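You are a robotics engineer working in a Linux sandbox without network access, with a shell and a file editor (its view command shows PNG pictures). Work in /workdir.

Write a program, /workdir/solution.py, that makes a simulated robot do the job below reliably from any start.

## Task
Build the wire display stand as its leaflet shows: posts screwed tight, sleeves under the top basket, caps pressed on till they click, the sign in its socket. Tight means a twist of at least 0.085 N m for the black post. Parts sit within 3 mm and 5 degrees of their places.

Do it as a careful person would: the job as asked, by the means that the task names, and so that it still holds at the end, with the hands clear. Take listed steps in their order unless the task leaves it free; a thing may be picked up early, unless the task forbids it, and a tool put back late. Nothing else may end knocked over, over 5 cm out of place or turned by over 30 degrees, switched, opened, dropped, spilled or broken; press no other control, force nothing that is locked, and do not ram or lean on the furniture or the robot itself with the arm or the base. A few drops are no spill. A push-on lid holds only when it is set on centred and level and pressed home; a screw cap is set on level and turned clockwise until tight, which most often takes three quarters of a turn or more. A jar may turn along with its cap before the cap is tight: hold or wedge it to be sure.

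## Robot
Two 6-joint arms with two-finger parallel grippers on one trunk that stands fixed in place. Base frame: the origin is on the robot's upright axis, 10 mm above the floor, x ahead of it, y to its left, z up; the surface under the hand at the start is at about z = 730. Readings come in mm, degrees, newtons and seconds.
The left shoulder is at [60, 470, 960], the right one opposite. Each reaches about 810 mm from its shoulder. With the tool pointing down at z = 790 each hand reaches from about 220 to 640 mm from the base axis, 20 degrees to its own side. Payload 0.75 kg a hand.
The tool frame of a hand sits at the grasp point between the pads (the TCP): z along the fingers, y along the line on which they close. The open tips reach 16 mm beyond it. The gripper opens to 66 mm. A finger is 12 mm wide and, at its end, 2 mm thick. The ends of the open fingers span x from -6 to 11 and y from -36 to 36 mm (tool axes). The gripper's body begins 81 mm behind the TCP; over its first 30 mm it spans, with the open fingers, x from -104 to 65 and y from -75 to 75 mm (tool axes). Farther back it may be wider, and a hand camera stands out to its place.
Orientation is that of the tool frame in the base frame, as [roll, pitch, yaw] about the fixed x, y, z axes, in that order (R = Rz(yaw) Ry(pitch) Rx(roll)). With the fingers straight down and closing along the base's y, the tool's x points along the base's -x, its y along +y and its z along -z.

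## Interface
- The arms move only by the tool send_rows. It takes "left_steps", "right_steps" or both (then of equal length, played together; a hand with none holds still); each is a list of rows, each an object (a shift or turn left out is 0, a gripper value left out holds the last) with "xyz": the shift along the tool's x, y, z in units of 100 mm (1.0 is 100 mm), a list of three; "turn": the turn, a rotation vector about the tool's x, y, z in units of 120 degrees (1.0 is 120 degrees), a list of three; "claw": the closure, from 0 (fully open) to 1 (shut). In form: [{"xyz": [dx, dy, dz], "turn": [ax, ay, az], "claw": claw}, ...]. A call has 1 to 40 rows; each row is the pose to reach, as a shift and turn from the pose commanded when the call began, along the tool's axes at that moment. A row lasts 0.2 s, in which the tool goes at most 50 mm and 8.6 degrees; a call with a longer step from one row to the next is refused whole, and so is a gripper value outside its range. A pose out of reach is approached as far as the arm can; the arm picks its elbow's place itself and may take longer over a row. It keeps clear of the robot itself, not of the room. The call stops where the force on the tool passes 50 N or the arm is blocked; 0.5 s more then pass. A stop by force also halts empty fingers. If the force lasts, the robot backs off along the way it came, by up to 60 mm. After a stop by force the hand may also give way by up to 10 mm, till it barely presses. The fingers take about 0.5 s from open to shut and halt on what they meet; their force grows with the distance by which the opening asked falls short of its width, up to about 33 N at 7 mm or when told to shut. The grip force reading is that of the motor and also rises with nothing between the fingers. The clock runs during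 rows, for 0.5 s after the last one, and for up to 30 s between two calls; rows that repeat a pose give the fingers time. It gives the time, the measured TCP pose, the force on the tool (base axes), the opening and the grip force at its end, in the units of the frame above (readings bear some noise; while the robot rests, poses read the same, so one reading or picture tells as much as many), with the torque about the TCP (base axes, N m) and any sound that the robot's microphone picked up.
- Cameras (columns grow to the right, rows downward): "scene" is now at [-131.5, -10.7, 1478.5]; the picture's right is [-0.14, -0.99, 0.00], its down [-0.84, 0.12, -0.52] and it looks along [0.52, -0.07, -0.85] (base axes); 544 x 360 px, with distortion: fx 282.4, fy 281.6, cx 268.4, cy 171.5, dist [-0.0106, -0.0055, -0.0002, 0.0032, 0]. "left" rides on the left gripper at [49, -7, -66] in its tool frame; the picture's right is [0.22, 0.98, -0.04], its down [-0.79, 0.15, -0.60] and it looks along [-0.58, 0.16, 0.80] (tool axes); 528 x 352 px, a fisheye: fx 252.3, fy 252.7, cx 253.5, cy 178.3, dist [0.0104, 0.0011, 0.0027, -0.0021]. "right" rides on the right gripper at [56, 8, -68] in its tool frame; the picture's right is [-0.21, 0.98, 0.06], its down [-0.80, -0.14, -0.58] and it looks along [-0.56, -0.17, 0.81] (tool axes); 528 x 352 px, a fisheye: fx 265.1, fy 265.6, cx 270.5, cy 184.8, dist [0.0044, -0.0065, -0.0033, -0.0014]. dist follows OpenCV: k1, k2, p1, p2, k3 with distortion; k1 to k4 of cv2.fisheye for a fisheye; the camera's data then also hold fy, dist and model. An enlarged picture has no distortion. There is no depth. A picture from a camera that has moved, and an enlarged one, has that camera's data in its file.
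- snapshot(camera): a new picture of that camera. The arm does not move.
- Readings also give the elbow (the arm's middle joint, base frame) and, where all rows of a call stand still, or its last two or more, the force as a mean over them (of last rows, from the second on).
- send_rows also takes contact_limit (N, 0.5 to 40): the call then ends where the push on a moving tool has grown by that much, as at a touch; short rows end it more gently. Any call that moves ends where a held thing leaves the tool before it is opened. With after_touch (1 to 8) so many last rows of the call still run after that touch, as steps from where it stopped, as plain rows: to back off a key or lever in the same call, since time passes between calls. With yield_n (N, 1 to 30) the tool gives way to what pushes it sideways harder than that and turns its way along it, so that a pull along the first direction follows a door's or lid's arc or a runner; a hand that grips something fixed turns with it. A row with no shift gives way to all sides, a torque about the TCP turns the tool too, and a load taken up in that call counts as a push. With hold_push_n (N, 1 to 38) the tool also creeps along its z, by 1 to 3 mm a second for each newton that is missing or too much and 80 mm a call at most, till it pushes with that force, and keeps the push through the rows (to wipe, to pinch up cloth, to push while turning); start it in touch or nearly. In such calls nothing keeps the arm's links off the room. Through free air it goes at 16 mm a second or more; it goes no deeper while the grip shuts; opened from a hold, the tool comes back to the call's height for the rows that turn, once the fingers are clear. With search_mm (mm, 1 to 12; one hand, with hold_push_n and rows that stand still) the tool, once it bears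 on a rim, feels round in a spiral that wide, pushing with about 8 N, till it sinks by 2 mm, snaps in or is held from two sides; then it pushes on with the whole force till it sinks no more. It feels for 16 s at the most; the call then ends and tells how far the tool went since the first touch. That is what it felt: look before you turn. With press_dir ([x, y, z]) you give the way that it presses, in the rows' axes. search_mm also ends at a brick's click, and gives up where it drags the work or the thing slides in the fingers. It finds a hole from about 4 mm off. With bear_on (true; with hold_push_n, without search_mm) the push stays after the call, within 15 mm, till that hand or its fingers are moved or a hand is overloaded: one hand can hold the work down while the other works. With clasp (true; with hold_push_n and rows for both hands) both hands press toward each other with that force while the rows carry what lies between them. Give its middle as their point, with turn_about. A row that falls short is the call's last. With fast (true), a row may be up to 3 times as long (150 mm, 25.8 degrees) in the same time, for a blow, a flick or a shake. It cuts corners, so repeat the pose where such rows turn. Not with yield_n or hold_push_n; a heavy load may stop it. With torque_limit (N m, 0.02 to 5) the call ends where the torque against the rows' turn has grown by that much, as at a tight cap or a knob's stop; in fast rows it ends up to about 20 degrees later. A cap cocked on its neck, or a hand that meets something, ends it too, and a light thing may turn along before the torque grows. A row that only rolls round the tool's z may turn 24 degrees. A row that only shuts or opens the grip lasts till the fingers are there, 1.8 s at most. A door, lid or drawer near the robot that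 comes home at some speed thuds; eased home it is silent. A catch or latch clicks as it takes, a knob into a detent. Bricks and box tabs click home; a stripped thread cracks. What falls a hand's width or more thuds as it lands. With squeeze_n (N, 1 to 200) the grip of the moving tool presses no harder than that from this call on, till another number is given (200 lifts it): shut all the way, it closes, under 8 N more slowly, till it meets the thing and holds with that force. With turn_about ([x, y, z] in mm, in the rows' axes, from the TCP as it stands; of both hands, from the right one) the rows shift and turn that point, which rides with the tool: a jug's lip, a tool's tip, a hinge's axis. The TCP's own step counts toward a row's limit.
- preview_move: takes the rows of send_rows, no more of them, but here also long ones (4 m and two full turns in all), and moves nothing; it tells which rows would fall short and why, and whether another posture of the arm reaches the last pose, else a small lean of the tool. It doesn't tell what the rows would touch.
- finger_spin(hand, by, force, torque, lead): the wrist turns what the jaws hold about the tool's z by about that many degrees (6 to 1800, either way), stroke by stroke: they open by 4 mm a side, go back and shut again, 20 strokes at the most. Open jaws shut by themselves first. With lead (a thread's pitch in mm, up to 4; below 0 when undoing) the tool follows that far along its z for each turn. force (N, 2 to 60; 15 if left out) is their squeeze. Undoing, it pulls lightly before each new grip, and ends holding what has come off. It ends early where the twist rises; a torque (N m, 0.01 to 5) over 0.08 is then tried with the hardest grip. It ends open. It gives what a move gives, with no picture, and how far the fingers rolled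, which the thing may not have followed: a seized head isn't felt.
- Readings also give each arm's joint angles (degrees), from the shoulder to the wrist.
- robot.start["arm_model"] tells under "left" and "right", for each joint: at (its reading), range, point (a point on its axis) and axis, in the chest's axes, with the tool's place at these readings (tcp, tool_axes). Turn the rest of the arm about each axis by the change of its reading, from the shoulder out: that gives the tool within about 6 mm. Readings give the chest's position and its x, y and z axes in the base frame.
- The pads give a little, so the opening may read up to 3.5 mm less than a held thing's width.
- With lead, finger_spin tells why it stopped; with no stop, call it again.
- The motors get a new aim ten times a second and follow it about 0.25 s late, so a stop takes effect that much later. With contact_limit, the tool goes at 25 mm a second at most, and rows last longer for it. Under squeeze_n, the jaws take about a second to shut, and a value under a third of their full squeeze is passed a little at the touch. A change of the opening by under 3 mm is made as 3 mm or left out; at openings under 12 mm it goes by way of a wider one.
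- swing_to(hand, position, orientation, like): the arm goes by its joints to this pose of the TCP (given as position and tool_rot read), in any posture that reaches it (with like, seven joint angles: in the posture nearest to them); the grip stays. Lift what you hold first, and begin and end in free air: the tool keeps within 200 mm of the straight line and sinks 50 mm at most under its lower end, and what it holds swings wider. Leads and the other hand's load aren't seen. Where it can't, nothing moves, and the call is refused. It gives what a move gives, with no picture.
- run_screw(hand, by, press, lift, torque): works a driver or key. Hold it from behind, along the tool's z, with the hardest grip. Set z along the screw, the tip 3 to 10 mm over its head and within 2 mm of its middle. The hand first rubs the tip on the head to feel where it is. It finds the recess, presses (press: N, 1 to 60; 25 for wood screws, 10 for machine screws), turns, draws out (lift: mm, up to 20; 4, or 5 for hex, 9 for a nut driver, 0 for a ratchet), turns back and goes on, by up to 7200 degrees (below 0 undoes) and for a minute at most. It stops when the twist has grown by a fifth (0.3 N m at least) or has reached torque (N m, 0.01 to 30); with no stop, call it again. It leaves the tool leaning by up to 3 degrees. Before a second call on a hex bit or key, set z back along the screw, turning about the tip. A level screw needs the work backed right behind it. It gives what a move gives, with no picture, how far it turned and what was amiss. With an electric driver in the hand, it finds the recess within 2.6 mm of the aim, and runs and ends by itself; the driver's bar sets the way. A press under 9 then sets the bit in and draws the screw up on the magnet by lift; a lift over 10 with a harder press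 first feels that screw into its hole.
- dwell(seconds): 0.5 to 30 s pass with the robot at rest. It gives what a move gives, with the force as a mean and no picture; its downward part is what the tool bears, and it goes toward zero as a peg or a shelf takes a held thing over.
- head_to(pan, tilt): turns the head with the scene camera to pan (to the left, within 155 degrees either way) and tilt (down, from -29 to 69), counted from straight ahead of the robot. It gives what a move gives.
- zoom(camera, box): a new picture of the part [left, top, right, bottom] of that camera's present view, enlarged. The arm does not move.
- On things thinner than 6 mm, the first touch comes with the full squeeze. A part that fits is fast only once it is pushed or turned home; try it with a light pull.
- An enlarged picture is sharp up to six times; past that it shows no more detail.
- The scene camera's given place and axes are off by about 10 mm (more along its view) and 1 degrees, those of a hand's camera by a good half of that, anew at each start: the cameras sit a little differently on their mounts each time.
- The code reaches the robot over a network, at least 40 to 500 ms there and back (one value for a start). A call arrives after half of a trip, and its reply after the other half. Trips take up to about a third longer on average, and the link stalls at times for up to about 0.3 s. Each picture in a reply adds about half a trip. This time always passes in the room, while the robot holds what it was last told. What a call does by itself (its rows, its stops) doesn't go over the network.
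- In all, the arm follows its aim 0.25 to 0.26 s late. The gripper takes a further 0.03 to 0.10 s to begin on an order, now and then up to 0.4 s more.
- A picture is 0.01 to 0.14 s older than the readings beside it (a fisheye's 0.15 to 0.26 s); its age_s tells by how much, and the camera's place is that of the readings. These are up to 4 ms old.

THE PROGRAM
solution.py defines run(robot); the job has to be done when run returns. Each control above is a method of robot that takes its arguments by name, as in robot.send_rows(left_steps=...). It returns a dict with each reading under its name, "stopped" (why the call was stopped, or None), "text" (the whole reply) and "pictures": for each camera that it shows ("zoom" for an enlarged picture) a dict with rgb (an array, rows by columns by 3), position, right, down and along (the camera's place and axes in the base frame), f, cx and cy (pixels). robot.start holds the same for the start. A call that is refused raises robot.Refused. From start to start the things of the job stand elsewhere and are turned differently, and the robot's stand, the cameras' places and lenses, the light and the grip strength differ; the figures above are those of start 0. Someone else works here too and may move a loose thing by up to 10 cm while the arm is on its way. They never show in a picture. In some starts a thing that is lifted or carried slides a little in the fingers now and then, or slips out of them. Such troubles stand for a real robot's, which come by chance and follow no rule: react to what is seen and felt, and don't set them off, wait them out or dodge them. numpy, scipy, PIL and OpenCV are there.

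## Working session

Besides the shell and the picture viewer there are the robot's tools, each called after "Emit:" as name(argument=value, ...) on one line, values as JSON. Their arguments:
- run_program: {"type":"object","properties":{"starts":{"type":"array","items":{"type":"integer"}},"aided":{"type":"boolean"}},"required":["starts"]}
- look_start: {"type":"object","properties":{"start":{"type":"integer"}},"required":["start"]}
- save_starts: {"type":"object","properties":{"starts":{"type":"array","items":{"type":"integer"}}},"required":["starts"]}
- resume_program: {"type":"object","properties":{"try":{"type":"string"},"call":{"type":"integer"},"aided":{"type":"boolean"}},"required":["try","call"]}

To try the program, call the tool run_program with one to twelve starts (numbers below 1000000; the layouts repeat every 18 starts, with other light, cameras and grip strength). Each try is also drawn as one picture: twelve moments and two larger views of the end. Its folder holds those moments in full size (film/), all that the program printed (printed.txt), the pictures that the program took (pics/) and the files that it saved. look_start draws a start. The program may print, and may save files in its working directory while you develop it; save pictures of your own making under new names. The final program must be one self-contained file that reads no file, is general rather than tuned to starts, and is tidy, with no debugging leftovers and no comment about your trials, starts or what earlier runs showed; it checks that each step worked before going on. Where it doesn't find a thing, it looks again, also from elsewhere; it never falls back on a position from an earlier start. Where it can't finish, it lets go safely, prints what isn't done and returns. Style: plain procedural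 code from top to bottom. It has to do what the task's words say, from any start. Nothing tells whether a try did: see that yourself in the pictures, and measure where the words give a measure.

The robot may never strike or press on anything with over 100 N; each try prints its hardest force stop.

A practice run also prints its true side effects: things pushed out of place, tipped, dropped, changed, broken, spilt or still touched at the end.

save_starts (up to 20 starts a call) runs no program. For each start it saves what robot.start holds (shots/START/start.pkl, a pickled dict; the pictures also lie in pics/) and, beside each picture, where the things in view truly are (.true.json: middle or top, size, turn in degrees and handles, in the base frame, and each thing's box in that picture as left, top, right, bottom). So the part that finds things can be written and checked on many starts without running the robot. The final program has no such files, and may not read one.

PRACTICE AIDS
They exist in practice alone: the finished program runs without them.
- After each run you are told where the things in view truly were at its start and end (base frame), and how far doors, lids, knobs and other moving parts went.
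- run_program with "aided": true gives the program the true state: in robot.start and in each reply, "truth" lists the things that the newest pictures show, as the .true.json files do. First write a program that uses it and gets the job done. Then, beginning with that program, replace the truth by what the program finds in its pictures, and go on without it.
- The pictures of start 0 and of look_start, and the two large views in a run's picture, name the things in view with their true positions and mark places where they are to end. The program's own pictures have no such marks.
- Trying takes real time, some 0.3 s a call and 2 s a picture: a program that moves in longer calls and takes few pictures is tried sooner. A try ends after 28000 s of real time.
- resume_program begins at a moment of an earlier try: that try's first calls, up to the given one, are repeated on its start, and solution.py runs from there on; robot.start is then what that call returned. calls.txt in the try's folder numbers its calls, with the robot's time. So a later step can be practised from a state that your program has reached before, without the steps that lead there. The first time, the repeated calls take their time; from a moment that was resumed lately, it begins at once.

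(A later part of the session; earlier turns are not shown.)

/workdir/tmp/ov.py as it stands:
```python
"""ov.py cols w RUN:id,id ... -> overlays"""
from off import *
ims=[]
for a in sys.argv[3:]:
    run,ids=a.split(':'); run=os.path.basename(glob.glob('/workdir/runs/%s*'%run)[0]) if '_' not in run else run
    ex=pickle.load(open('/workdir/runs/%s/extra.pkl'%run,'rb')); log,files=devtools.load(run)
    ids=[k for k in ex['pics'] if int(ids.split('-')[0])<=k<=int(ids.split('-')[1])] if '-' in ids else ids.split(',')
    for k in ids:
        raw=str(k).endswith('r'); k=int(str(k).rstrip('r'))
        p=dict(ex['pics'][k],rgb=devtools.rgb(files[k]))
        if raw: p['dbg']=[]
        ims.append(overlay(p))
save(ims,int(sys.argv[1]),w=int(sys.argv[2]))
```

Emit:
run_program(starts=[90,91,92,93,94,95,96,97,98,99,100,101], aided=true)

```text
start 90: the program ran to its end; ended at 2667 s after 1451 calls; force stops 1, the hardest at 59 N; side effects: none; picture: runs/043_start90/film.png
truly, at the start (base frame, mm): stand base middle [617.0, 105.0, 762.0], turned -95.0 degrees; top basket middle [435.0, 87.0, 742.0], turned -96.0 degrees; price sign middle [579.0, -163.0, 771.0], turned -92.0 degrees; tapered sleeve middle [393.0, -237.0, 743.0], turned 59.0 degrees; tapered sleeve middle [489.0, -248.0, 743.0], turned 120.0 degrees; tapered sleeve middle [657.0, -82.0, 743.0], turned -72.0 degrees; tapered sleeve middle [653.0, -168.0, 743.0], turned -88.0 degrees; black post middle [475.0, 332.0, 806.0], turned 163.0 degrees; post cap middle [369.0, -109.0, 738.0], turned 70.0 degrees; black post middle [525.0, 315.0, 806.0], turned -45.0 degrees; post cap middle [382.0, -177.0, 738.0], turned 98.0 degrees; black post middle [575.0, 298.0, 806.0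], turned -35.0 degrees; post cap middle [317.0, 27.0, 738.0], turned 90.0 degrees; black post middle [625.0, 280.0, 806.0], turned -4.0 degrees; post cap middle [490.0, -79.0, 738.0], turned 46.0 degrees; post holder middle [550.0, 306.0, 746.0], turned -109.0 degrees
truly, at the end (base frame, mm): stand base middle [476.0, 74.0, 762.0], turned -107.0 degrees; top basket middle [476.0, 73.0, 895.0], turned -107.0 degrees; price sign middle [571.0, -162.0, 771.0], turned -94.0 degrees; black post middle [390.0, -11.0, 858.0], turned -158.0 degrees; post cap middle [561.0, 158.0, 929.0], turned 65.0 degrees; black post middle [451.0, 192.0, 858.0], turned 12.0 degrees; post cap middle [390.0, -11.0, 929.0], turned 120.0 degrees; black post middle [561.0, 158.0, 858.0], turned -99.0 degrees; post cap middle [348.0, 269.0, 738.0], turned 166.0 degrees; black post middle [500.0, -44.0, 858.0], turned 18.0 degrees; post cap middle [500.0, -44.0, 929.0], turned 54.0 degrees; desk lamp middle [553.0, -450.0, 1118.0], turned -54.0 degrees; red tray middle [394.0, 521.0, 737.0], turned -120.0 degrees; post holder middle [550.0, 306.0, 746.0], turned -109.0 degrees; desk lamp switch middle [639.0, -445.0, 912.0], slid to -0.0 (shut 0.0, open 2.0); cork parts board middle [494.0, -158.0, 739.0], turned -94.0 degrees
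truly, parts that move: desk lamp switch slides from 0 (shut) to 2 (open) mm: -0 at the start, -0 to -0 on the way, -0 at the end
Setback: the cap is not on its post.
Setback: the left arm finds no clear way.
Setback: the left arm finds no clear way.
Setback: the left arm finds no clear way.
Setback: the left arm finds no clear way.
Setback: the left arm finds no clear way.
Setback: the left arm was stopped on its way: stopped (left hand): the force on the tool passed its limit at 59 N (the readings are from after the stop); the commanded pose is now the measured one.
undone: fit cap 4 []
real 3025 s, cpu 288 s

start 91: the program ran to its end; ended at 2100 s after 1214 calls; force stops 0; side effects: none; picture: runs/043_start91/film.png
truly, at the start (base frame, mm): stand base middle [626.0, 73.0, 767.0], turned -102.0 degrees; top basket middle [462.0, 99.0, 746.0], turned -101.0 degrees; price sign middle [552.0, -181.0, 776.0], turned -109.0 degrees; tapered sleeve middle [440.0, -232.0, 747.0], turned 57.0 degrees; tapered sleeve middle [702.0, -142.0, 747.0], turned -108.0 degrees; tapered sleeve middle [621.0, -171.0, 747.0], turned -23.0 degrees; tapered sleeve middle [358.0, -43.0, 747.0], turned -133.0 degrees; black post middle [454.0, 291.0, 811.0], turned -5.0 degrees; post cap middle [512.0, -205.0, 746.0], turned -127.0 degrees; black post middle [505.0, 308.0, 811.0], turned 137.0 degrees; post cap middle [517.0, -164.0, 746.0], turned -52.0 degrees; black post middle [555.0, 325.0, 811.0], turned -111.0 degrees; post cap middle [347.0, -238.0, 743.0], turned 103.0 degrees; black post middle [606.0, 342.0, 811.0], turned 62.0 degrees; post cap middle [361.0, -202.0, 743.0], turned 51.0 degrees; cork parts board middle [477.0, -154.0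, 744.0], turned -109.0 degrees
truly, at the end (base frame, mm): stand base middle [419.0, 48.0, 767.0], turned -101.0 degrees; top basket middle [419.0, 48.0, 901.0], turned -101.0 degrees; price sign middle [552.0, -181.0, 776.0], turned -110.0 degrees; tapered sleeve middle [456.0, -68.0, 899.0], turned -50.0 degrees; tapered sleeve middle [342.0, -46.0, 899.0], turned 38.0 degrees; black post middle [342.0, -46.0, 864.0], turned -58.0 degrees; post cap middle [384.0, -164.0, 746.0], turned -57.0 degrees; black post middle [382.0, 163.0, 864.0], turned 109.0 degrees; post cap middle [457.0, -68.0, 936.0], turned 8.0 degrees; black post middle [496.0, 142.0, 864.0], turned -164.0 degrees; post cap middle [347.0, -238.0, 743.0], turned 103.0 degrees; black post middle [457.0, -68.0, 864.0], turned -1.0 degrees; post cap middle [361.0, -202.0, 743.0], turned 51.0 degrees; cork parts board middle [478.0, -154.0, 744.0], turned -110.0 degrees; post holder middle [531.0, 316.0, 750.0], turned -71.0 degrees; red tray middle [422.0, 506.0, 740.0], turned -77.0 degrees
Setback: the base is not where it was slid to.
Setback: the sleeve is not where it was.
Setback: the right hand cannot reach far enough.
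Setback: the right hand cannot reach far enough.
Setback: the right hand cannot reach far enough.
Setback: the right hand cannot reach far enough.
Setback: the right hand cannot reach far enough.
Setback: the right hand cannot reach far enough.
RuntimeError: too many troubles
real 2238 s, cpu 143 s

start 92: the program ran to its end; ended at 1908 s after 1422 calls; force stops 0; side effects: none; picture: runs/043_start92/film.png
truly, at the start (base frame, mm): stand base middle [644.0, 149.0, 769.0], turned -80.0 degrees; top basket middle [458.0, 157.0, 748.0], turned -90.0 degrees; price sign middle [548.0, -42.0, 777.0], turned -78.0 degrees; tapered sleeve middle [324.0, 61.0, 749.0], turned 34.0 degrees; tapered sleeve middle [314.0, -127.0, 749.0], turned -161.0 degrees; tapered sleeve middle [422.0, -174.0, 749.0], turned -42.0 degrees; tapered sleeve middle [530.0, -142.0, 749.0], turned 17.0 degrees; black post middle [511.0, 418.0, 814.0], turned 32.0 degrees; post cap middle [341.0, -87.0, 744.0], turned 177.0 degrees; black post middle [562.0, 401.0, 814.0], turned -151.0 degrees; post cap middle [619.0, -55.0, 744.0], turned -50.0 degrees; black post middle [614.0, 384.0, 814.0], turned -13.0 degrees; post cap middle [356.0, -166.0, 744.0], turned -5.0 degrees; black post middle [666.0, 368.0, 814.0], turned 30.0 degrees; post cap middle [665.0, -146.0, 744.0], turned -178.0 degrees; hold tag middle [328.0, -710.0, 896.0], turned -89.0 degrees
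truly, at the end (base frame, mm): stand base middle [408.0, 201.0, 769.0], turned -97.0 degrees; top basket middle [407.0, 202.0, 905.0], turned -97.0 degrees; price sign middle [474.0, 193.0, 937.0], turned -97.0 degrees; tapered sleeve middle [479.0, 303.0, 903.0], turned 72.0 degrees; black post middle [479.0, 302.0, 867.0], turned -66.0 degrees; post cap middle [479.0, 302.0, 940.0], turned 152.0 degrees; black post middle [336.0, 100.0, 867.0], turned 76.0 degrees; post cap middle [361.0, 316.0, 940.0], turned -58.0 degrees; black post middle [361.0, 316.0, 867.0], turned -116.0 degrees; post cap middle [336.0, 100.0, 940.0], turned 150.0 degrees; black post middle [454.0, 86.0, 867.0], turned -88.0 degrees; post cap middle [454.0, 86.0, 940.0], turned -118.0 degrees; desk lamp middle [535.0, -419.0, 1124.0], turned -123.0 degrees; desk lamp switch middle [571.0, -498.0, 918.0], slid to -0.0 (shut 0.0, open 2.0); post holder middle [587.0, 393.0, 752.0], turned -108.0 degrees; cork parts board middle [470.0, -60.0, 745.0], turned -78.0 degrees
truly, parts that move: desk lamp switch slides from 0 (shut) to 2 (open) mm: -0 at the start, -0 to -0 on the way, -0 at the end; ink pad lid turns from 0 (shut) to 175 (open) degrees: -0 at the start, -0 to -0 on the way, -0 at the end
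Setback: the basket does not stand where it was put.
Setback: the base is not where it was slid to.
DONE []
real 2342 s, cpu 166 s

start 93: the program ran to its end; ended at 2094 s after 1473 calls; force stops 0; side effects: none; picture: runs/043_start93/film.png
truly, at the start (base frame, mm): stand base middle [589.0, 102.0, 770.0], turned 78.0 degrees; top basket middle [398.0, 102.0, 749.0], turned -86.0 degrees; tapered sleeve middle [306.0, -103.0, 750.0], turned -62.0 degrees; tapered sleeve middle [392.0, -217.0, 750.0], turned -173.0 degrees; black post middle [405.0, 336.0, 813.0], turned -8.0 degrees; post cap middle [443.0, -166.0, 749.0], turned 122.0 degrees; black post middle [453.0, 356.0, 813.0], turned 26.0 degrees; post cap middle [417.0, -131.0, 749.0], turned 4.0 degrees; post cap middle [318.0, -195.0, 745.0], turned -94.0 degrees; hold tag middle [302.0, -759.0, 898.0], turned -89.0 degrees; ink pad lid middle [469.0, -722.0, 912.0], turned to -0.0 degrees (shut 0.0, open 175.0); ink pad middle [469.0, -722.0, 904.0], turned 54.0 degrees; desk lamp middle [484.0, -443.0, 1126.0], turned -148.0 degrees; rubber stamp middle [533.0, -881.0, 937.0], turned -119.0 degrees; post holder middle [477.0, 366.0, 753.0], turned -67.0 degrees; cork parts board middle [436.0, -134.0, 746.0], turned -97.0 degrees
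truly, at the end (base frame, mm): stand base middle [367.0, 64.0, 770.0], turned 82.0 degrees; top basket middle [368.0, 65.0, 900.0], turned -98.0 degrees; price sign middle [431.0, 57.0, 930.0], turned -98.0 degrees; tapered sleeve middle [410.0, -46.0, 898.0], turned -36.0 degrees; black post middle [410.0, -47.0, 864.0], turned 148.0 degrees; post cap middle [410.0, -47.0, 933.0], turned -155.0 degrees; black post middle [325.0, 176.0, 864.0], turned -158.0 degrees; black post middle [438.0, 160.0, 864.0], turned 112.0 degrees; black post middle [297.0, -31.0, 864.0], turned -13.0 degrees; desk lamp middle [484.0, -443.0, 1126.0], turned -148.0 degrees; desk lamp switch middle [483.0, -529.0, 920.0], slid to -0.0 (shut 0.0, open 2.0); post holder middle [477.0, 366.0, 753.0], turned -67.0 degrees; red tray middle [419.0, 521.0, 743.0], turned -50.0 degrees; cork parts board middle [435.0, -134.0, 746.0], turned -97.0 degrees
truly, parts that move: ink pad lid turns from 0 (shut) to 175 (open) degrees: -0 at the start, -0 to -0 on the way, -0 at the end; desk lamp switch slides from 0 (shut) to 2 (open) mm: -0 at the start, -0 to -0 on the way, -0 at the end
Setback: the left arm was stopped on its way.
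Setback: the left hand was stopped.
Setback: the base is not where it was slid to.
Setback: the base is not where it was slid to.
Setback: the basket is nowhere to be seen.
Setback: the basket is nowhere to be seen.
Setback: the base is not where it was slid to.
DONE []
real 2529 s, cpu 167 s

start 94: the program ran to its end; ended at 2322 s after 1314 calls; force stops 0; side effects: none; picture: runs/043_start94/film.png
truly, at the start (base frame, mm): stand base middle [592.0, 39.0, 763.0], turned -95.0 degrees; top basket middle [394.0, 22.0, 743.0], turned -87.0 degrees; price sign middle [527.0, -217.0, 771.0], turned -93.0 degrees; tapered sleeve middle [388.0, -295.0, 744.0], turned -63.0 degrees; tapered sleeve middle [663.0, -217.0, 744.0], turned -164.0 degrees; tapered sleeve middle [323.0, -246.0, 744.0], turned -85.0 degrees; tapered sleeve middle [466.0, -303.0, 744.0], turned 105.0 degrees; black post middle [438.0, 242.0, 807.0], turned -179.0 degrees; post cap middle [320.0, -297.0, 739.0], turned 75.0 degrees; black post middle [481.0, 273.0, 807.0], turned -145.0 degrees; post cap middle [315.0, -170.0, 739.0], turned -172.0 degrees; black post middle [523.0, 304.0, 807.0], turned -42.0 degrees; post cap middle [623.0, -137.0, 739.0], turned 118.0 degrees; black post middle [566.0, 335.0, 807.0], turned -60.0 degrees; post cap middle [643.0, -278.0, 739.0], turned -109.0 degrees; cork parts board middle [449.0, -214.0, 740.0], turned -93.0 degrees
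truly, at the end (base frame, mm): stand base middle [390.0, 31.0, 763.0], turned -91.0 degrees; top basket middle [391.0, 30.0, 895.0], turned -91.0 degrees; price sign middle [456.0, 30.0, 925.0], turned -91.0 degrees; tapered sleeve middle [447.0, -75.0, 893.0], turned -103.0 degrees; black post middle [332.0, -74.0, 858.0], turned -45.0 degrees; post cap middle [449.0, 135.0, 928.0], turned -115.0 degrees; black post middle [446.0, -75.0, 858.0], turned 28.0 degrees; post cap middle [446.0, -75.0, 928.0], turned -152.0 degrees; black post middle [449.0, 135.0, 858.0], turned 89.0 degrees; post cap middle [334.0, 137.0, 928.0], turned 133.0 degrees; black post middle [334.0, 137.0, 858.0], turned 74.0 degrees; post cap middle [332.0, -74.0, 928.0], turned -26.0 degrees; red tray middle [370.0, 419.0, 737.0], turned -93.0 degrees; desk lamp middle [525.0, -512.0, 1119.0], turned -72.0 degrees; post holder middle [502.0, 289.0, 746.0], turned -54.0 degrees; cork parts board middle [449.0, -213.0, 740.0], turned -93.0 degrees
Setback: the base is not where it was slid to.
Setback: the basket is nowhere to be seen.
DONE []
real 2589 s, cpu 137 s

start 95: the program ran to its end; ended at 2187 s after 1325 calls; force stops 0; side effects: none; picture: runs/043_start95/film.png
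truly, at the start (base frame, mm): stand base middle [605.0, -51.0, 775.0], turned -80.0 degrees; top basket middle [426.0, -1.0, 754.0], turned -77.0 degrees; price sign middle [542.0, -268.0, 783.0], turned -100.0 degrees; tapered sleeve middle [462.0, -346.0, 755.0], turned 83.0 degrees; tapered sleeve middle [684.0, -296.0, 755.0], turned 65.0 degrees; tapered sleeve middle [325.0, -326.0, 755.0], turned 180.0 degrees; black post middle [514.0, 192.0, 818.0], turned -165.0 degrees; post cap middle [568.0, -334.0, 750.0], turned -104.0 degrees; black post middle [567.0, 190.0, 818.0], turned -83.0 degrees; post cap middle [396.0, -345.0, 750.0], turned 24.0 degrees; black post middle [620.0, 188.0, 818.0], turned -84.0 degrees; post cap middle [425.0, -157.0, 750.0], turned -3.0 degrees; black post middle [673.0, 185.0, 818.0], turned 165.0 degrees; post cap middle [617.0, -278.0, 750.0], turned 30.0 degrees; price block middle [410.0, 586.0, 763.0], turned -45.0 degrees; cork parts board middle [466.0, -254.0, 751.0], turned -100.0 degrees
truly, at the end (base frame, mm): stand base middle [400.0, 19.0, 775.0], turned -90.0 degrees; top basket middle [400.0, 20.0, 907.0], turned -90.0 degrees; price sign middle [465.0, 20.0, 937.0], turned -90.0 degrees; tapered sleeve middle [457.0, 125.0, 905.0], turned -147.0 degrees; tapered sleeve middle [457.0, -86.0, 905.0], turned 178.0 degrees; black post middle [457.0, 125.0, 870.0], turned 153.0 degrees; post cap middle [343.0, -87.0, 940.0], turned 156.0 degrees; black post middle [342.0, 125.0, 870.0], turned -126.0 degrees; post cap middle [457.0, 125.0, 940.0], turned -155.0 degrees; black post middle [458.0, -86.0, 870.0], turned 92.0 degrees; post cap middle [458.0, -86.0, 940.0], turned 5.0 degrees; red tray middle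 [438.0, 415.0, 748.0], turned -96.0 degrees; desk lamp middle [521.0, -507.0, 1130.0], turned -128.0 degrees; cork parts board middle [466.0, -254.0, 751.0], turned -100.0 degrees; price block middle [410.0, 586.0, 763.0], turned -45.0 degrees; post holder middle [593.0, 189.0, 758.0], turned -92.0 degrees
truly, parts that move: desk lamp switch slides from 0 (shut) to 2 (open) mm: -0 at the start, -0 to -0 on the way, -0 at the end
Setback: the base is not where it was slid to.
Setback: the basket is nowhere to be seen.
Setback: the basket is nowhere to be seen.
Setback: the sleeve is not where it was.
DONE []
real 2480 s, cpu 136 s

start 96: the program ran to its end; ended at 2227 s after 1512 calls; force stops 0; side effects: rack base hangs over the edge; picture: runs/043_start96/film.png
truly, at the start (base frame, mm): stand base middle [602.0, 71.0, 762.0], turned -87.0 degrees; top basket middle [431.0, 77.0, 742.0], turned 100.0 degrees; price sign middle [576.0, -156.0, 770.0], turned -103.0 degrees; tapered sleeve middle [354.0, -165.0, 743.0], turned -109.0 degrees; tapered sleeve middle [522.0, -242.0, 743.0], turned 171.0 degrees; tapered sleeve middle [660.0, -125.0, 743.0], turned 140.0 degrees; tapered sleeve middle [420.0, -268.0, 743.0], turned -163.0 degrees; black post middle [414.0, 351.0, 805.0], turned 29.0 degrees; post cap middle [360.0, -111.0, 738.0], turned 45.0 degrees; black post middle [454.0, 318.0, 805.0], turned -62.0 degrees; post cap middle [366.0, -270.0, 738.0], turned 82.0 degrees; black post middle [494.0, 285.0, 805.0], turned 71.0 degrees; post cap middle [414.0, -224.0, 738.0], turned -139.0 degrees; black post middle [534.0, 252.0, 805.0], turned -17.0 degrees; post cap middle [340.0, 38.0, 738.0], turned 117.0 degrees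; post holder middle [474.0, 301.0, 746.0], turned -129.0 degrees
truly, at the end (base frame, mm): stand base middle [336.0, 195.0, 762.0], turned -138.0 degrees; top basket middle [294.0, 209.0, 885.0], turned -138.0 degrees; price sign middle [609.0, -163.0, 732.0], turned -100.0 degrees; tapered sleeve middle [185.0, 182.0, 849.0], turned 71.0 degrees; tapered sleeve middle [406.0, 234.0, 917.0], turned -104.0 degrees; black post middle [417.0, 231.0, 885.0], turned 154.0 degrees; post cap middle [327.0, 323.0, 918.0], turned 45.0 degrees; black post middle [196.0, 178.0, 817.0], turned 56.0 degrees; post cap middle [174.0, 186.0, 882.0], turned -29.0 degrees; black post middle [264.0, 94.0, 849.0], turned -169.0 degrees; post cap middle [243.0, 101.0, 915.0], turned -179.0 degrees; black post middle [348.0, 315.0, 853.0], turned 106.0 degrees; post cap middle [395.0, 238.0, 950.0], turned 98.0 degrees; post holder middle [474.0, 301.0, 746.0], turned -129.0 degrees; red tray middle [355.0, 492.0, 736.0], turned -114.0 degrees; desk lamp middle [595.0, -478.0, 1118.0], turned -110.0 degrees
Setback: the left arm cannot swing: it found no way there; nothing moved.
Setback: the sign or the stand is not to be seen where it should be.
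Setback: the base is nowhere to be seen.
Setback: the base is nowhere to be seen.
Setback: the base is nowhere to be seen.
Setback: the base is nowhere to be seen.
Setback: the base is nowhere to be seen.
undone: fit the sign []
real 2683 s, cpu 180 s

start 97: the program ran to its end; ended at 2887 s after 2096 calls; force stops 0; side effects: none; picture: runs/043_start97/film.png
truly, at the start (base frame, mm): stand base middle [601.0, 92.0, 778.0], turned -78.0 degrees; top basket middle [435.0, 39.0, 757.0], turned -86.0 degrees; price sign middle [539.0, -152.0, 785.0], turned -83.0 degrees; tapered sleeve middle [504.0, -241.0, 758.0], turned 88.0 degrees; tapered sleeve middle [653.0, -180.0, 758.0], turned -115.0 degrees; tapered sleeve middle [496.0, -191.0, 762.0], turned 28.0 degrees; tapered sleeve middle [591.0, -168.0, 760.0], turned 6.0 degrees; black post middle [382.0, 280.0, 820.0], turned -169.0 degrees; post cap middle [417.0, -146.0, 757.0], turned 98.0 degrees; black post middle [433.0, 291.0, 820.0], turned -35.0 degrees; post cap middle [607.0, -90.0, 754.0], turned 64.0 degrees; black post middle [483.0, 301.0, 820.0], turned 51.0 degrees; post cap middle [336.0, -159.0, 754.0], turned -94.0 degrees; black post middle [534.0, 312.0, 820.0], turned -102.0 degrees; post cap middle [433.0, -230.0, 754.0], turned 136.0 degrees; post holder middle [458.0, 296.0, 761.0], turned -78.0 degrees
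truly, at the end (base frame, mm): stand base middle [394.0, 32.0, 778.0], turned -92.0 degrees; top basket middle [394.0, 31.0, 907.0], turned -92.0 degrees; price sign middle [564.0, -147.0, 764.0], turned -86.0 degrees; tapered sleeve middle [453.0, 133.0, 905.0], turned 65.0 degrees; post cap middle [341.0, 137.0, 940.0], turned 16.0 degrees; black post middle [454.0, 134.0, 871.0], turned 176.0 degrees; post cap middle [448.0, -73.0, 940.0], turned 104.0 degrees; black post middle [341.0, 137.0, 871.0], turned -96.0 degrees; post cap middle [454.0, 134.0, 940.0], turned -81.0 degrees; black post middle [448.0, -73.0, 871.0], turned 82.0 degrees; post cap middle [335.0, -70.0, 940.0], turned 128.0 degrees; post holder middle [458.0, 296.0, 761.0], turned -78.0 degrees; red tray middle [367.0, 482.0, 752.0], turned -88.0 degrees; desk lamp middle [574.0, -458.0, 1134.0], turned -50.0 degrees; cork parts board middle [477.0, -149.0, 754.0], turned -86.0 degrees; desk lamp switch middle [659.0, -447.0, 928.0], slid to -0.0 (shut 0.0, open 2.0)
truly, parts that move: desk lamp switch slides from 0 (shut) to 2 (open) mm: -0 at the start, -0 to -0 on the way, -0 at the end; ink pad lid turns from 0 (shut) to 175 (open) degrees: -0 at the start, -0 to -0 on the way, -0 at the end
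Setback: the sign is not where it was.
Setback: the sign is nowhere to be seen.
Setback: the sign is nowhere to be seen.
Setback: the sign is nowhere to be seen.
Setback: the right arm finds no clear way.
Setback: the sign is nowhere to be seen.
undone: fit the sign []
real 3168 s, cpu 206 s

start 98: the program ran to its end; ended at 2383 s after 1747 calls; force stops 0; side effects: rack mat hangs over the edge; picture: runs/043_start98/film.png
truly, at the start (base frame, mm): stand base middle [624.0, -133.0, 774.0], turned -98.0 degrees; top basket middle [451.0, -102.0, 753.0], turned -94.0 degrees; price sign middle [555.0, -322.0, 782.0], turned -98.0 degrees; tapered sleeve middle [342.0, -285.0, 754.0], turned 75.0 degrees; tapered sleeve middle [489.0, -424.0, 754.0], turned 49.0 degrees; tapered sleeve middle [653.0, -294.0, 754.0], turned 147.0 degrees; tapered sleeve middle [643.0, -354.0, 754.0], turned 114.0 degrees; black post middle [444.0, 99.0, 817.0], turned -13.0 degrees; post cap middle [562.0, -371.0, 753.0], turned -111.0 degrees; black post middle [495.0, 86.0, 817.0], turned -84.0 degrees; post cap middle [344.0, -398.0, 749.0], turned -33.0 degrees; black post middle [546.0, 74.0, 817.0], turned -103.0 degrees; post cap middle [348.0, -140.0, 749.0], turned -101.0 degrees; black post middle [597.0, 62.0, 817.0], turned 24.0 degrees; post cap middle [559.0, -432.0, 749.0], turned -43.0 degrees; post holder middle [521.0, 80.0, 757.0], turned -103.0 degrees
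truly, at the end (base frame, mm): stand base middle [398.0, -218.0, 775.0], turned -126.0 degrees; top basket middle [366.0, -214.0, 903.0], turned -126.0 degrees; price sign middle [364.0, -416.0, 779.0], turned -80.0 degrees; tapered sleeve middle [262.0, -264.0, 877.0], turned 18.0 degrees; tapered sleeve middle [351.0, -332.0, 901.0], turned 125.0 degrees; black post middle [270.0, -265.0, 844.0], turned -94.0 degrees; post cap middle [518.0, -393.0, 749.0], turned -93.0 degrees; black post middle [481.0, -164.0, 891.0], turned -138.0 degrees; post cap middle [336.0, -449.0, 749.0], turned -15.0 degrees; black post middle [359.0, -333.0, 868.0], turned 16.0 degrees; post cap middle [348.0, -140.0, 749.0], turned -101.0 degrees; black post middle [392.0, -96.0, 868.0], turned -53.0 degrees; post cap middle [559.0, -432.0, 749.0], turned -43.0 degrees; post holder middle [520.0, 80.0, 757.0], turned -103.0 degrees; stand leaflet middle [857.0, -108.0, 879.0], turned -103.0 degrees; cork parts board middle [283.0, -397.0, 750.0], turned -81.0 degrees
truly, parts that move: desk lamp switch slides from 0 (shut) to 2 (open) mm: -0 at the start, -0 to -0 on the way, -0 at the end
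Setback: the base and the basket are not to be seen.
Setback: the right hand was stopped.
Setback: the base is not where it was slid to.
Setback: the cap is not where it was.
Setback: the sign is nowhere to be seen.
Setback: the sign is nowhere to be seen.
Setback: the left arm finds no clear way.
Setback: the sign is nowhere to be seen.
RuntimeError: too many troubles
real 2691 s, cpu 323 s

start 99: the program ran to its end; ended at 2140 s after 1436 calls; force stops 0; side effects: none; picture: runs/043_start99/film.png
truly, at the start (base frame, mm): stand base middle [607.0, 82.0, 779.0], turned -79.0 degrees; top basket middle [425.0, 115.0, 759.0], turned -95.0 degrees; price sign middle [528.0, -160.0, 787.0], turned -102.0 degrees; tapered sleeve middle [675.0, -158.0, 760.0], turned 15.0 degrees; tapered sleeve middle [465.0, -107.0, 763.0], turned -62.0 degrees; tapered sleeve middle [495.0, -243.0, 760.0], turned 163.0 degrees; tapered sleeve middle [473.0, -163.0, 763.0], turned -86.0 degrees; black post middle [467.0, 373.0, 822.0], turned -16.0 degrees; post cap middle [407.0, -34.0, 755.0], turned 89.0 degrees; black post middle [515.0, 352.0, 822.0], turned 132.0 degrees; post cap middle [314.0, -240.0, 755.0], turned 38.0 degrees; black post middle [563.0, 331.0, 822.0], turned -126.0 degrees; post cap middle [357.0, -230.0, 755.0], turned 128.0 degrees; black post middle [610.0, 310.0, 822.0], turned -36.0 degrees; post cap middle [318.0, -142.0, 755.0], turned -19.0 degrees; cork parts board middle [453.0, -144.0, 756.0], turned -102.0 degrees
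truly, at the end (base frame, mm): stand base middle [388.0, 62.0, 779.0], turned -98.0 degrees; top basket middle [371.0, 66.0, 798.0], turned -7.0 degrees; price sign middle [528.0, -160.0, 787.0], turned -102.0 degrees; tapered sleeve middle [675.0, -158.0, 760.0], turned 15.0 degrees; tapered sleeve middle [429.0, -49.0, 907.0], turned -95.0 degrees; black post middle [430.0, -49.0, 873.0], turned 41.0 degrees; post cap middle [671.0, 397.0, 755.0], turned 144.0 degrees; black post middle [345.0, 173.0, 873.0], turned -160.0 degrees; black post middle [458.0, 157.0, 873.0], turned -43.0 degrees; black post middle [317.0, -34.0, 873.0], turned 24.0 degrees; post cap middle [318.0, -142.0, 755.0], turned -19.0 degrees; desk lamp middle [557.0, -425.0, 1135.0], turned -96.0 degrees; post holder middle [539.0, 342.0, 763.0], turned -114.0 degrees; red tray middle [370.0, 559.0, 753.0], turned -101.0 degrees; cork parts board middle [453.0, -144.0, 756.0], turned -102.0 degrees; desk lamp switch middle [624.0, -480.0, 929.0], slid to -0.0 (shut 0.0, open 2.0)
truly, parts that move: desk lamp switch slides from 0 (shut) to 2 (open) mm: -0 at the start, -0 to -0 on the way, -0 at the end; ink pad lid turns from 0 (shut) to 175 (open) degrees: -0 at the start, -0 to -0 on the way, -0 at the end
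Setback: the sleeve or the stand is not to be seen where it should be.
Setback: the sleeve is nowhere to be seen.
Setback: the right arm finds no clear way.
Setback: the right arm finds no clear way.
Setback: the left arm finds no clear way.
Setback: the sleeve is nowhere to be seen.
undone: fit sleeve 2 []
real 2359 s, cpu 304 s

start 100: the program ran to its end; ended at 1762 s after 1302 calls; force stops 0; side effects: none; picture: runs/043_start100/film.png
truly, at the start (base frame, mm): stand base middle [595.0, 23.0, 770.0], turned -90.0 degrees; top basket middle [415.0, 7.0, 750.0], turned -85.0 degrees; price sign middle [561.0, -214.0, 779.0], turned -81.0 degrees; tapered sleeve middle [649.0, -133.0, 751.0], turned 158.0 degrees; tapered sleeve middle [674.0, -209.0, 751.0], turned -18.0 degrees; tapered sleeve middle [545.0, -306.0, 751.0], turned 118.0 degrees; tapered sleeve middle [482.0, -253.0, 754.0], turned 50.0 degrees; black post middle [462.0, 271.0, 815.0], turned 25.0 degrees; post cap middle [444.0, -229.0, 750.0], turned 56.0 degrees; black post middle [512.0, 250.0, 815.0], turned 102.0 degrees; post cap middle [347.0, -248.0, 746.0], turned 101.0 degrees; black post middle [561.0, 230.0, 815.0], turned -110.0 degrees; post cap middle [483.0, -144.0, 746.0], turned 95.0 degrees; black post middle [611.0, 210.0, 815.0], turned 105.0 degrees; post cap middle [658.0, -256.0, 746.0], turned -144.0 degrees; post holder middle [536.0, 240.0, 753.0], turned -112.0 degrees
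truly, at the end (base frame, mm): stand base middle [400.0, 21.0, 770.0], turned -91.0 degrees; top basket middle [399.0, 20.0, 904.0], turned -91.0 degrees; price sign middle [464.0, 19.0, 935.0], turned -91.0 degrees; tapered sleeve middle [342.0, 128.0, 902.0], turned -148.0 degrees; tapered sleeve middle [456.0, -87.0, 902.0], turned 1.0 degrees; tapered sleeve middle [340.0, -86.0, 902.0], turned 108.0 degrees; black post middle [340.0, -86.0, 867.0], turned -164.0 degrees; post cap middle [457.0, -87.0, 938.0], turned 68.0 degrees; black post middle [459.0, 127.0, 867.0], turned -68.0 degrees; post cap middle [459.0, 127.0, 938.0], turned 117.0 degrees; black post middle [342.0, 128.0, 867.0], turned 71.0 degrees; black post middle [457.0, -87.0, 867.0], turned -88.0 degrees; red tray middle [385.0, 424.0, 744.0], turned -83.0 degrees; price block middle [312.0, 513.0, 758.0], turned -114.0 degrees; cork parts board middle [502.0, -223.0, 747.0], turned -69.0 degrees; post holder middle [537.0, 240.0, 753.0], turned -112.0 degrees
DONE []
real 2228 s, cpu 127 s

start 101: the program ran to its end; ended at 2016 s after 1270 calls; force stops 0; side effects: none; picture: runs/043_start101/film.png
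truly, at the start (base frame, mm): stand base middle [605.0, 48.0, 769.0], turned -69.0 degrees; top basket middle [437.0, -24.0, 749.0], turned -80.0 degrees; price sign middle [564.0, -195.0, 777.0], turned -82.0 degrees; tapered sleeve middle [358.0, -174.0, 750.0], turned 127.0 degrees; tapered sleeve middle [556.0, -307.0, 750.0], turned 83.0 degrees; tapered sleeve middle [728.0, -229.0, 750.0], turned -113.0 degrees; tapered sleeve middle [650.0, -186.0, 750.0], turned 7.0 degrees; black post middle [487.0, 225.0, 811.0], turned -49.0 degrees; post cap middle [439.0, -318.0, 745.0], turned -118.0 degrees; black post middle [532.0, 250.0, 811.0], turned 119.0 degrees; post cap middle [650.0, -261.0, 745.0], turned -64.0 degrees; black post middle [576.0, 274.0, 811.0], turned -15.0 degrees; post cap middle [390.0, -331.0, 745.0], turned -80.0 degrees; black post middle [621.0, 299.0, 811.0], turned 42.0 degrees; post cap middle [323.0, 29.0, 745.0], turned 122.0 degrees; price block middle [351.0, 533.0, 757.0], turned -115.0 degrees
truly, at the end (base frame, mm): stand base middle [410.0, 1.0, 769.0], turned -97.0 degrees; top basket middle [410.0, 2.0, 896.0], turned -97.0 degrees; price sign middle [472.0, -4.0, 926.0], turned -97.0 degrees; tapered sleeve middle [454.0, -106.0, 894.0], turned 115.0 degrees; tapered sleeve middle [367.0, 109.0, 894.0], turned 15.0 degrees; black post middle [344.0, -93.0, 861.0], turned 168.0 degrees; black post middle [367.0, 109.0, 861.0], turned -3.0 degrees; post cap middle [454.0, -106.0, 929.0], turned -30.0 degrees; black post middle [477.0, 96.0, 861.0], turned -173.0 degrees; black post middle [454.0, -106.0, 861.0], turned -35.0 degrees; post cap middle [477.0, 96.0, 929.0], turned 50.0 degrees; red tray middle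 [364.0, 431.0, 744.0], turned -98.0 degrees; price block middle [351.0, 533.0, 757.0], turned -115.0 degrees; cork parts board middle [491.0, -205.0, 746.0], turned -82.0 degrees; post holder middle [554.0, 262.0, 753.0], turned -61.0 degrees; folded orange t-shirt middle [519.0, 513.0, 767.0]
DONE []
real 2464 s, cpu 126 s
```

```bash
cd /workdir; for s in 90 91 92 93 94 95 96 97 98 99 100 101; do echo == $s; grep -E ' (walk|slid|shelf|TROUBLE|stop)' runs/043_start$s/notes.txt | awk '$1<520' | cut -c1-150 | grep -v 'shelf base' | head -14; done | tr -s ' ' | head -150
```

```text
== 90
351 walk right 7.91 4 [-78.45 -87.92 0. 0. 0. -7.21] 29.87
374 shelf basket 0.46 [-2.6 -6.22 -2.24 2.23 -1.22 1.38]
375 slid [ 2.64 -3.76 0.04 0.02 0.07 -2.58] 120.79 [ 2.63 2.22 1.19 -0.16 0.37 0.89]
375 walk left 4.23 3 [-68.41 77.96 0. -0. 0. 17.66] 0.09
396 shelf basket 0.55 [-1.16 0.76 -0.34 -1.79 -0.17 0.59]
397 slid [ 0.53 2.02 -1.1 0.08 -0.04 0.84] 115.75 [ 1.09 -0.53 0.55 1.82 0.17 -0.5 ]
397 walk right 2.42 2 [-45.35 -49.89 0. 0. 0. -12.87] 5.91
423 shelf basket 0.55 [ 0.23 0.19 -0.04 -0.17 0.06 -0.29]
424 slid [ 2.79 -2.56 0.23 -0.02 0.1 -2.45] 26.67 [-0.26 -0.38 -0.06 0.17 -0.19 0.3 ]
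424 walk right 1.95 2 [-9.48 -9.14 0. -0. 0. -2.43] 0.08
451 shelf basket 0.68 [ 0.69 0.85 2.05 1.17 -0.2 0.41]
452 slid [-0.23 -0.54 -0.25 0.05 -0.04 -0.87] 22.46 [-0.7 -0.89 -2.16 -1.23 0.2 -0.43]
452 walk left 1.22 1 [ 9.21 -5.99 0. 0. -0. -4.94] 0.14
475 shelf basket 0.54 [-0.85 -1.02 -1.91 -1.25 0.35 -0.34]
== 91
217 walk right 6.14 3 [-102.91 -14.42 0. 0. 0. -31.77] 23.97
250 shelf basket 0.37 [-0.85 -0.45 -0.85 2.33 -3.06 -2.78]
250 TROUBLE slide_base > drag_base <run_path>.Trouble: the base is not where it was slid to
261 shelf basket 0.74 [-1.93 -0.89 0.68 -0.18 -0.33 -4.84]
262 walk left 4.24 2 [-76.34 31.13 0. 0. 0. 38.69] 6.03
286 shelf basket 0.73 [-0.93 -0.53 -0.36 -0.01 0.06 2.82]
287 slid [-4.17 -2.73 -0.15 0.01 -0.02 -1.18] 70.19 [ 0.94 0.59 0.33 -0.03 -0.03 -2.81]
287 walk right 2.23 1 [-41.3 -41.63 0. 0. -0. -6.42] 5.98
318 shelf basket 0.72 [ 2.13 0.44 -0.15 0.01 -0.08 -1.77]
319 slid [-3.57 2.09 -0.28 0. -0.01 1.49] 11.28 [-2.12 -0.42 0.1 -0.03 0.11 1.76]
319 walk left 1.03 1 [-4.61 3.45 0. 0. 0. 2.62] 0.03
344 shelf basket 0.71 [-0.01 -0.83 0.05 -0.25 0.15 -0.02]
345 slid [ 0.7 1.13 0. 0.06 -0.02 0.07] 1.35 [ 0. 0.8 -0.13 0.18 -0.15 0.01]
498 stop stopped in row 3 (right hand): the torque grew by the amount asked; the commanded pose is now the measured one
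== 92
180 TROUBLE park_basket > relay > put <run_path>.Trouble: the basket does not stand where it was put
191 shelf basket 0.52 [ 6.74 -0.45 -3.08 -0.14 -0.99 0.63]
321 walk left 5.17 3 [-148.46 66.42 0. -0. -0. 26.91] 0.04
345 shelf basket 0.46 [-8.83 7.59 1.16 -0.13 -0.33 6.64]
346 slid [-3.63 -4.87 0.09 0.05 0.04 -2.36] 180.03 [ 2.23 0.03 -2.42 0.62 0.25 -6.48]
346 walk left 4.17 2 [-62.54 -4.24 0. 0. 0. -29.44] 6.01
370 shelf basket 0.30 [-2.75 -0.76 2.36 -1.48 1.52 -1.86]
370 TROUBLE slide_base > drag_base <run_path>.Trouble: the base is not where it was slid to
381 shelf basket 0.55 [-2.43 0.1 -0.96 0.76 0.2 -2.56]
382 walk left 1.91 1 [-26.58 -15.39 0. -0. 0. -15.06] 0.05
409 shelf basket 0.67 [-3.56 0.64 -0.47 0.37 -0.15 -1.32]
410 slid [ 2.08 0.56 -0.18 -0.01 -0.04 -0.47] 2.45 [ 3.53 -0.67 0.4 -0.23 0.19 1.33]
== 93
202 stop stopped in row 4 (left hand): the held thing left the tool; the commanded pose is now the measured one
202 TROUBLE park_basket > relay > put > come_above > travel <run_path>.Trouble: the left arm was stopped on its way
215 shelf basket 0.70 [ -19.66 31.9 -125.45 6.86 1.71 -10.82]
226 stop stopped in row 8 (left hand): the held thing left the tool; the commanded pose is now the measured one
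226 TROUBLE park_basket > relay > take > rise > slide_to <run_path>.Trouble: the left hand was stopped
239 shelf basket 0.71 [ -1.64 2.59 -47.62 0.36 0.12 -0.66]
265 walk left 7.13 5 [-79.42 60.27 0. -0. 0. 27.75] 0.11
288 shelf basket 0.26 [-1.32 -1.5 2.95 2.82 1.51 -0.2 ]
288 TROUBLE slide_base > drag_base <run_path>.Trouble: the base is not where it was slid to
299 shelf basket 0.49 [ 4.94 -7.21 -1.59 0.32 -0.16 -3.63]
300 walk left 5.28 3 [-105.52 -72.06 0. -0. 0. -37.62] 12.04
324 shelf basket 0.13 [ 9.93 26.43 -1.34 3.55 -3.19 7.41]
324 TROUBLE slide_base > drag_base <run_path>.Trouble: the base is not where it was slid to
335 shelf basket 0.20 [ 7.42 24.32 0.39 -2.58 0.17 9.37]
== 94
168 walk right 4.41 2 [-119.77 -33.8 0. -0. 0. -34.88] 11.90
199 shelf basket 0.36 [ 7.07 1.28 -1.64 1.25 -2.36 6.81]
199 TROUBLE slide_base > drag_base <run_path>.Trouble: the base is not where it was slid to
210 shelf basket 0.37 [ 3.21 7.01 7.69 -0.09 2.27 3.51]
210 TROUBLE recover <run_path>.Trouble: the basket is nowhere to be seen
221 shelf basket 0.43 [ 9.38 1.83 -4.48 1.26 -2.78 7.17]
222 walk left 3.32 2 [-11.06 -5.68 0. -0. 0. 0.76] 18.03
246 shelf basket 0.70 [-1. -0.75 0.91 -0.25 0.26 -0.16]
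247 slid [-9.23 -4.5 -0.3 0.04 -0.03 0.11] 174.47 [ 0.98 0.71 -0.95 0.23 -0.25 0.15]
247 walk left 3.02 2 [-9.56 -5.78 0. -0. -0. 1.44] 6.06
278 shelf basket 0.69 [0.3 1.01 0.06 0.08 0.01 0.05]
279 slid [-4.16 -0.88 0.07 0.02 0.02 0.46] 168.88 [-0.3 -0.97 -0.1 -0.1 -0.01 -0.05]
279 walk left 2.99 1 [-80.97 33.83 0. -0. -0. 40.42] 6.13
307 shelf basket 0.70 [-1.57 -1.7 0.05 -0.3 -0.16 2.31]
== 95
197 walk left 5.26 2 [-143.9 73.19 0. 0. -0. 23.52] 17.94
218 TROUBLE slide_base > drag_base <run_path>.Trouble: the base is not where it was slid to
229 shelf basket 0.34 [ 0.61 0.54 -1.73 1.38 -0.39 2.28]
229 TROUBLE recover <run_path>.Trouble: the basket is nowhere to be seen
240 shelf basket 0.36 [ -3.26 -23.47 8.44 0.55 -5.47 2.26]
240 TROUBLE recover <run_path>.Trouble: the basket is nowhere to be seen
251 shelf basket 0.80 [ -1. -26.58 -0.99 0.1 -0.46 2.2 ]
277 walk right 3.35 2 [-75.53 -9.47 0. -0. 0. -35.98] 6.06
303 shelf basket 0.75 [-0.71 1.44 0.41 -0.11 -0.09 -0.38]
304 slid [-4.76 1.92 0.66 -0.05 -0.02 1.78] 1.50 [ 0.69 -1.49 -0.4 0.09 0.1 0.38]
403 stop stopped in row 3 (right hand): the torque grew by the amount asked; the commanded pose is now the measured one
501 stop stopped in row 4 (right hand): the torque grew by the amount asked; the commanded pose is now the measured one
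== 96
296 walk right 8.20 5 [-52.11 -15.48 0. 0. 0. -22.68] 24.04
328 shelf basket 0.65 [ 0.05 2.25 -1.16 0.38 -0.11 -1.8 ]
329 slid [ 1.68 -1.24 -1.23 0. 0. 1.14] 134.79 [-0.09 -2.28 1.03 -0.35 0.12 1.78]
329 walk left 5.92 4 [-49.53 7.58 0. 0. 0. 22.94] 0.07
353 shelf basket 0.72 [-0.04 -0.94 0.38 -0.34 -0.05 1.37]
354 slid [-6.47 -4.73 -0.13 -0.01 0.07 -1.22] 136.79 [ 0.15 0.91 -0.35 0.35 0.03 -1.37]
354 walk right 3.98 2 [-68.03 15.85 0. 0. 0. -32.15] 6.08
388 shelf basket 0.68 [-0.92 1.71 -0.11 0.25 -0.14 -3.1 ]
389 slid [-2.15 4.74 -0.24 0.02 -0.04 2.52] 48.34 [ 0.91 -1.73 0.16 -0.22 0.13 3.08]
389 walk left 1.38 1 [-23.16 -6.33 0. 0. 0. 11.27] 0.04
413 shelf basket 0.61 [-1.05 -0.3 -0.09 -0.23 0.16 0.01]
414 slid [-2.55 -6.75 -0.09 -0. 0.01 0.67] 8.12 [ 1. 0.17 0.03 0.15 -0.19 -0.03]
== 97
163 walk right 7.66 3 [-123.61 -24.32 0. 0. 0. -47.07] 30.21
195 shelf basket 0.77 [-2.52 2.93 -1.85 0.35 -0.06 -4.85]
196 slid [-7.25 -0.7 -0.75 0.05 -0.15 -2.43] 166.04 [ 2.45 -2.95 1.78 -0.38 -0.01 4.8 ]
196 walk left 2.84 2 [-57.72 -6.13 0. -0. -0. 27.18] 5.96
222 shelf basket 0.55 [-1.24 -0.56 -1.36 -0.8 -1.05 2.34]
223 slid [-1.27 -3.42 0.26 0.02 0.03 -1.35] 57.45 [ 1.68 1.15 -0.37 0.17 0.23 -3.01]
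223 walk left 1.35 1 [-30.24 -38.87 0. -0. -0. 4.62] 0.07
251 shelf basket 0.68 [-0.45 0.71 0.25 0.01 0.08 0.06]
252 slid [ 0.51 -11.35 0.13 -0. -0.01 1.79] 12.13 [ 0.31 -0.71 -0.22 -0.07 -0.05 -0.06]
252 walk right 1.31 1 [-3.19 -8.8 0. -0. -0. 1.15] 0.07
282 shelf basket 0.66 [ 0.51 -0.34 0.2 0.14 0.04 0.07]
283 slid [ 0.75 0.46 0.17 -0.04 0.04 0.38] 4.30 [-0.57 0.27 -0.27 -0.13 -0.01 -0.11]
375 stop stopped in row 18 (right hand): the torque grew by the amount asked; the commanded pose is now the measured one
389 stop stopped in row 3 (right hand): the torque grew by the amount asked; the commanded pose is now the measured one
== 98
23 TROUBLE calibrate > find_shelves <run_path>.Trouble: the base and the basket are not to be seen
196 stop stopped in row 7 (right hand): the held thing left the tool; the commanded pose is now the measured one
196 TROUBLE park_basket > relay > take > rise > slide_to <run_path>.Trouble: the right hand was stopped
210 shelf basket 0.87 [ -0.94 -1.19 -41.91 -0.63 0.27 0.4 ]
259 walk right 9.29 2 [-206.38 -97.71 0. 0. -0. -30.84] 0.18
284 shelf basket 0.33 [ 0.76 -0.94 -1.1 2.5 -3.43 -2.37]
284 TROUBLE slide_base > drag_base <run_path>.Trouble: the base is not where it was slid to
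295 shelf basket 0.72 [-1.15 -3.58 -0.22 -0.13 -0.02 -4.65]
296 walk right 1.84 1 [ 1.62 -28.29 0. 0. 0. 12.21] 6.04
317 shelf basket 0.71 [-0.01 0.34 -0.12 -0.18 0.03 -0.05]
318 slid [ 0.65 -1.5 0.06 -0.01 -0.05 -0.08] 1.50 [ 0.02 -0.3 0.09 0.18 -0.05 0.03]
404 stop stopped in row 7 (right hand): the torque grew by the amount asked; the commanded pose is now the measured one
494 stop stopped in row 5 (right hand): the torque grew by the amount asked; the commanded pose is now the measured one
== 99
226 walk left 5.15 3 [-159.36 100.46 0. -0. 0. 19.52] 0.12
254 shelf basket 0.81 [ 0.05 1.29 -1.29 -0.21 0.01 0.27]
255 slid [-4.42 -2.35 -0.35 -0.03 0.09 -1.86] 225.38 [-0.07 -1.41 1.14 0.2 -0.1 -0.25]
255 walk left 4.22 2 [-34.41 -77.33 0. 0. 0. -36.12] 12.08
279 shelf basket 0.76 [-0.05 0.18 0.59 0.16 -0.18 -0.24]
280 slid [ 2.41 1.58 0.29 0.01 0.04 -0.48] 64.68 [ 0.02 -0.16 -0.64 -0.2 0.14 0.24]
280 walk right 1.04 1 [-34.08 -52. 0. -0. 0. -1.24] 0.09
307 shelf basket 0.77 [ 1.42 -0.24 0.61 0.02 0.14 0.21]
308 slid [-3.13 0.41 0.21 -0.09 -0.01 1.26] 5.35 [-1.47 0.32 -0.64 0. -0.16 -0.2 ]
413 stop stopped in row 27 (right hand): the torque grew by the amount asked; the commanded pose is now the measured one
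516 stop stopped in row 26 (right hand): the torque grew by the amount asked; the commanded pose is now the measured one
== 100
227 walk right 5.98 3 [-111.87 -24.58 0. 0. -0. -38.08] 11.95
255 shelf basket 0.68 [ 0.37 -1.65 0.3 -0.06 0.13 -1.46]
256 slid [-2.15 2.64 -0.41 0.05 0.09 1.31] 170.95 [-0.36 1.63 -0.36 0.03 -0.14 1.45]
256 walk left 3.25 2 [-83.8 27.29 0. -0. -0. 41.3 ] 0.05
280 shelf basket 0.70 [-0.62 -0.67 -0.36 0.15 -0.17 1.49]
281 slid [-0.28 -1.84 -0.31 -0.07 -0.07 0.06] 11.77 [ 0.6 0.69 0.28 -0.17 0.17 -1.49]
281 walk right 0.78 1 [-5.39 -4.15 0. 0. 0. -2.11] 0.05
306 shelf basket 0.71 [ 0.44 0.66 0.3 0.02 -0.01 -0.08]
307 slid [ 0.31 0.99 0.02 0.01 -0.01 -0.39] 2.65 [-0.45 -0.71 -0.4 -0.05 -0. 0.04]
```

```bash
cd /workdir/tmp && python ov.py 3 440 043_start91:250 043_start93:288,324 043_start94:199 043_start95:218,229; grep -E '^(21[5-9]) ' ../runs/043_start95/notes.txt | tr -s ' '
```

```text
218 shelf base 0.30 [11.34 0.71 -1.95 1.52 -5. 3.55]
218 TROUBLE slide_base > drag_base <run_path>.Trouble: the base is not where it was slid to
```

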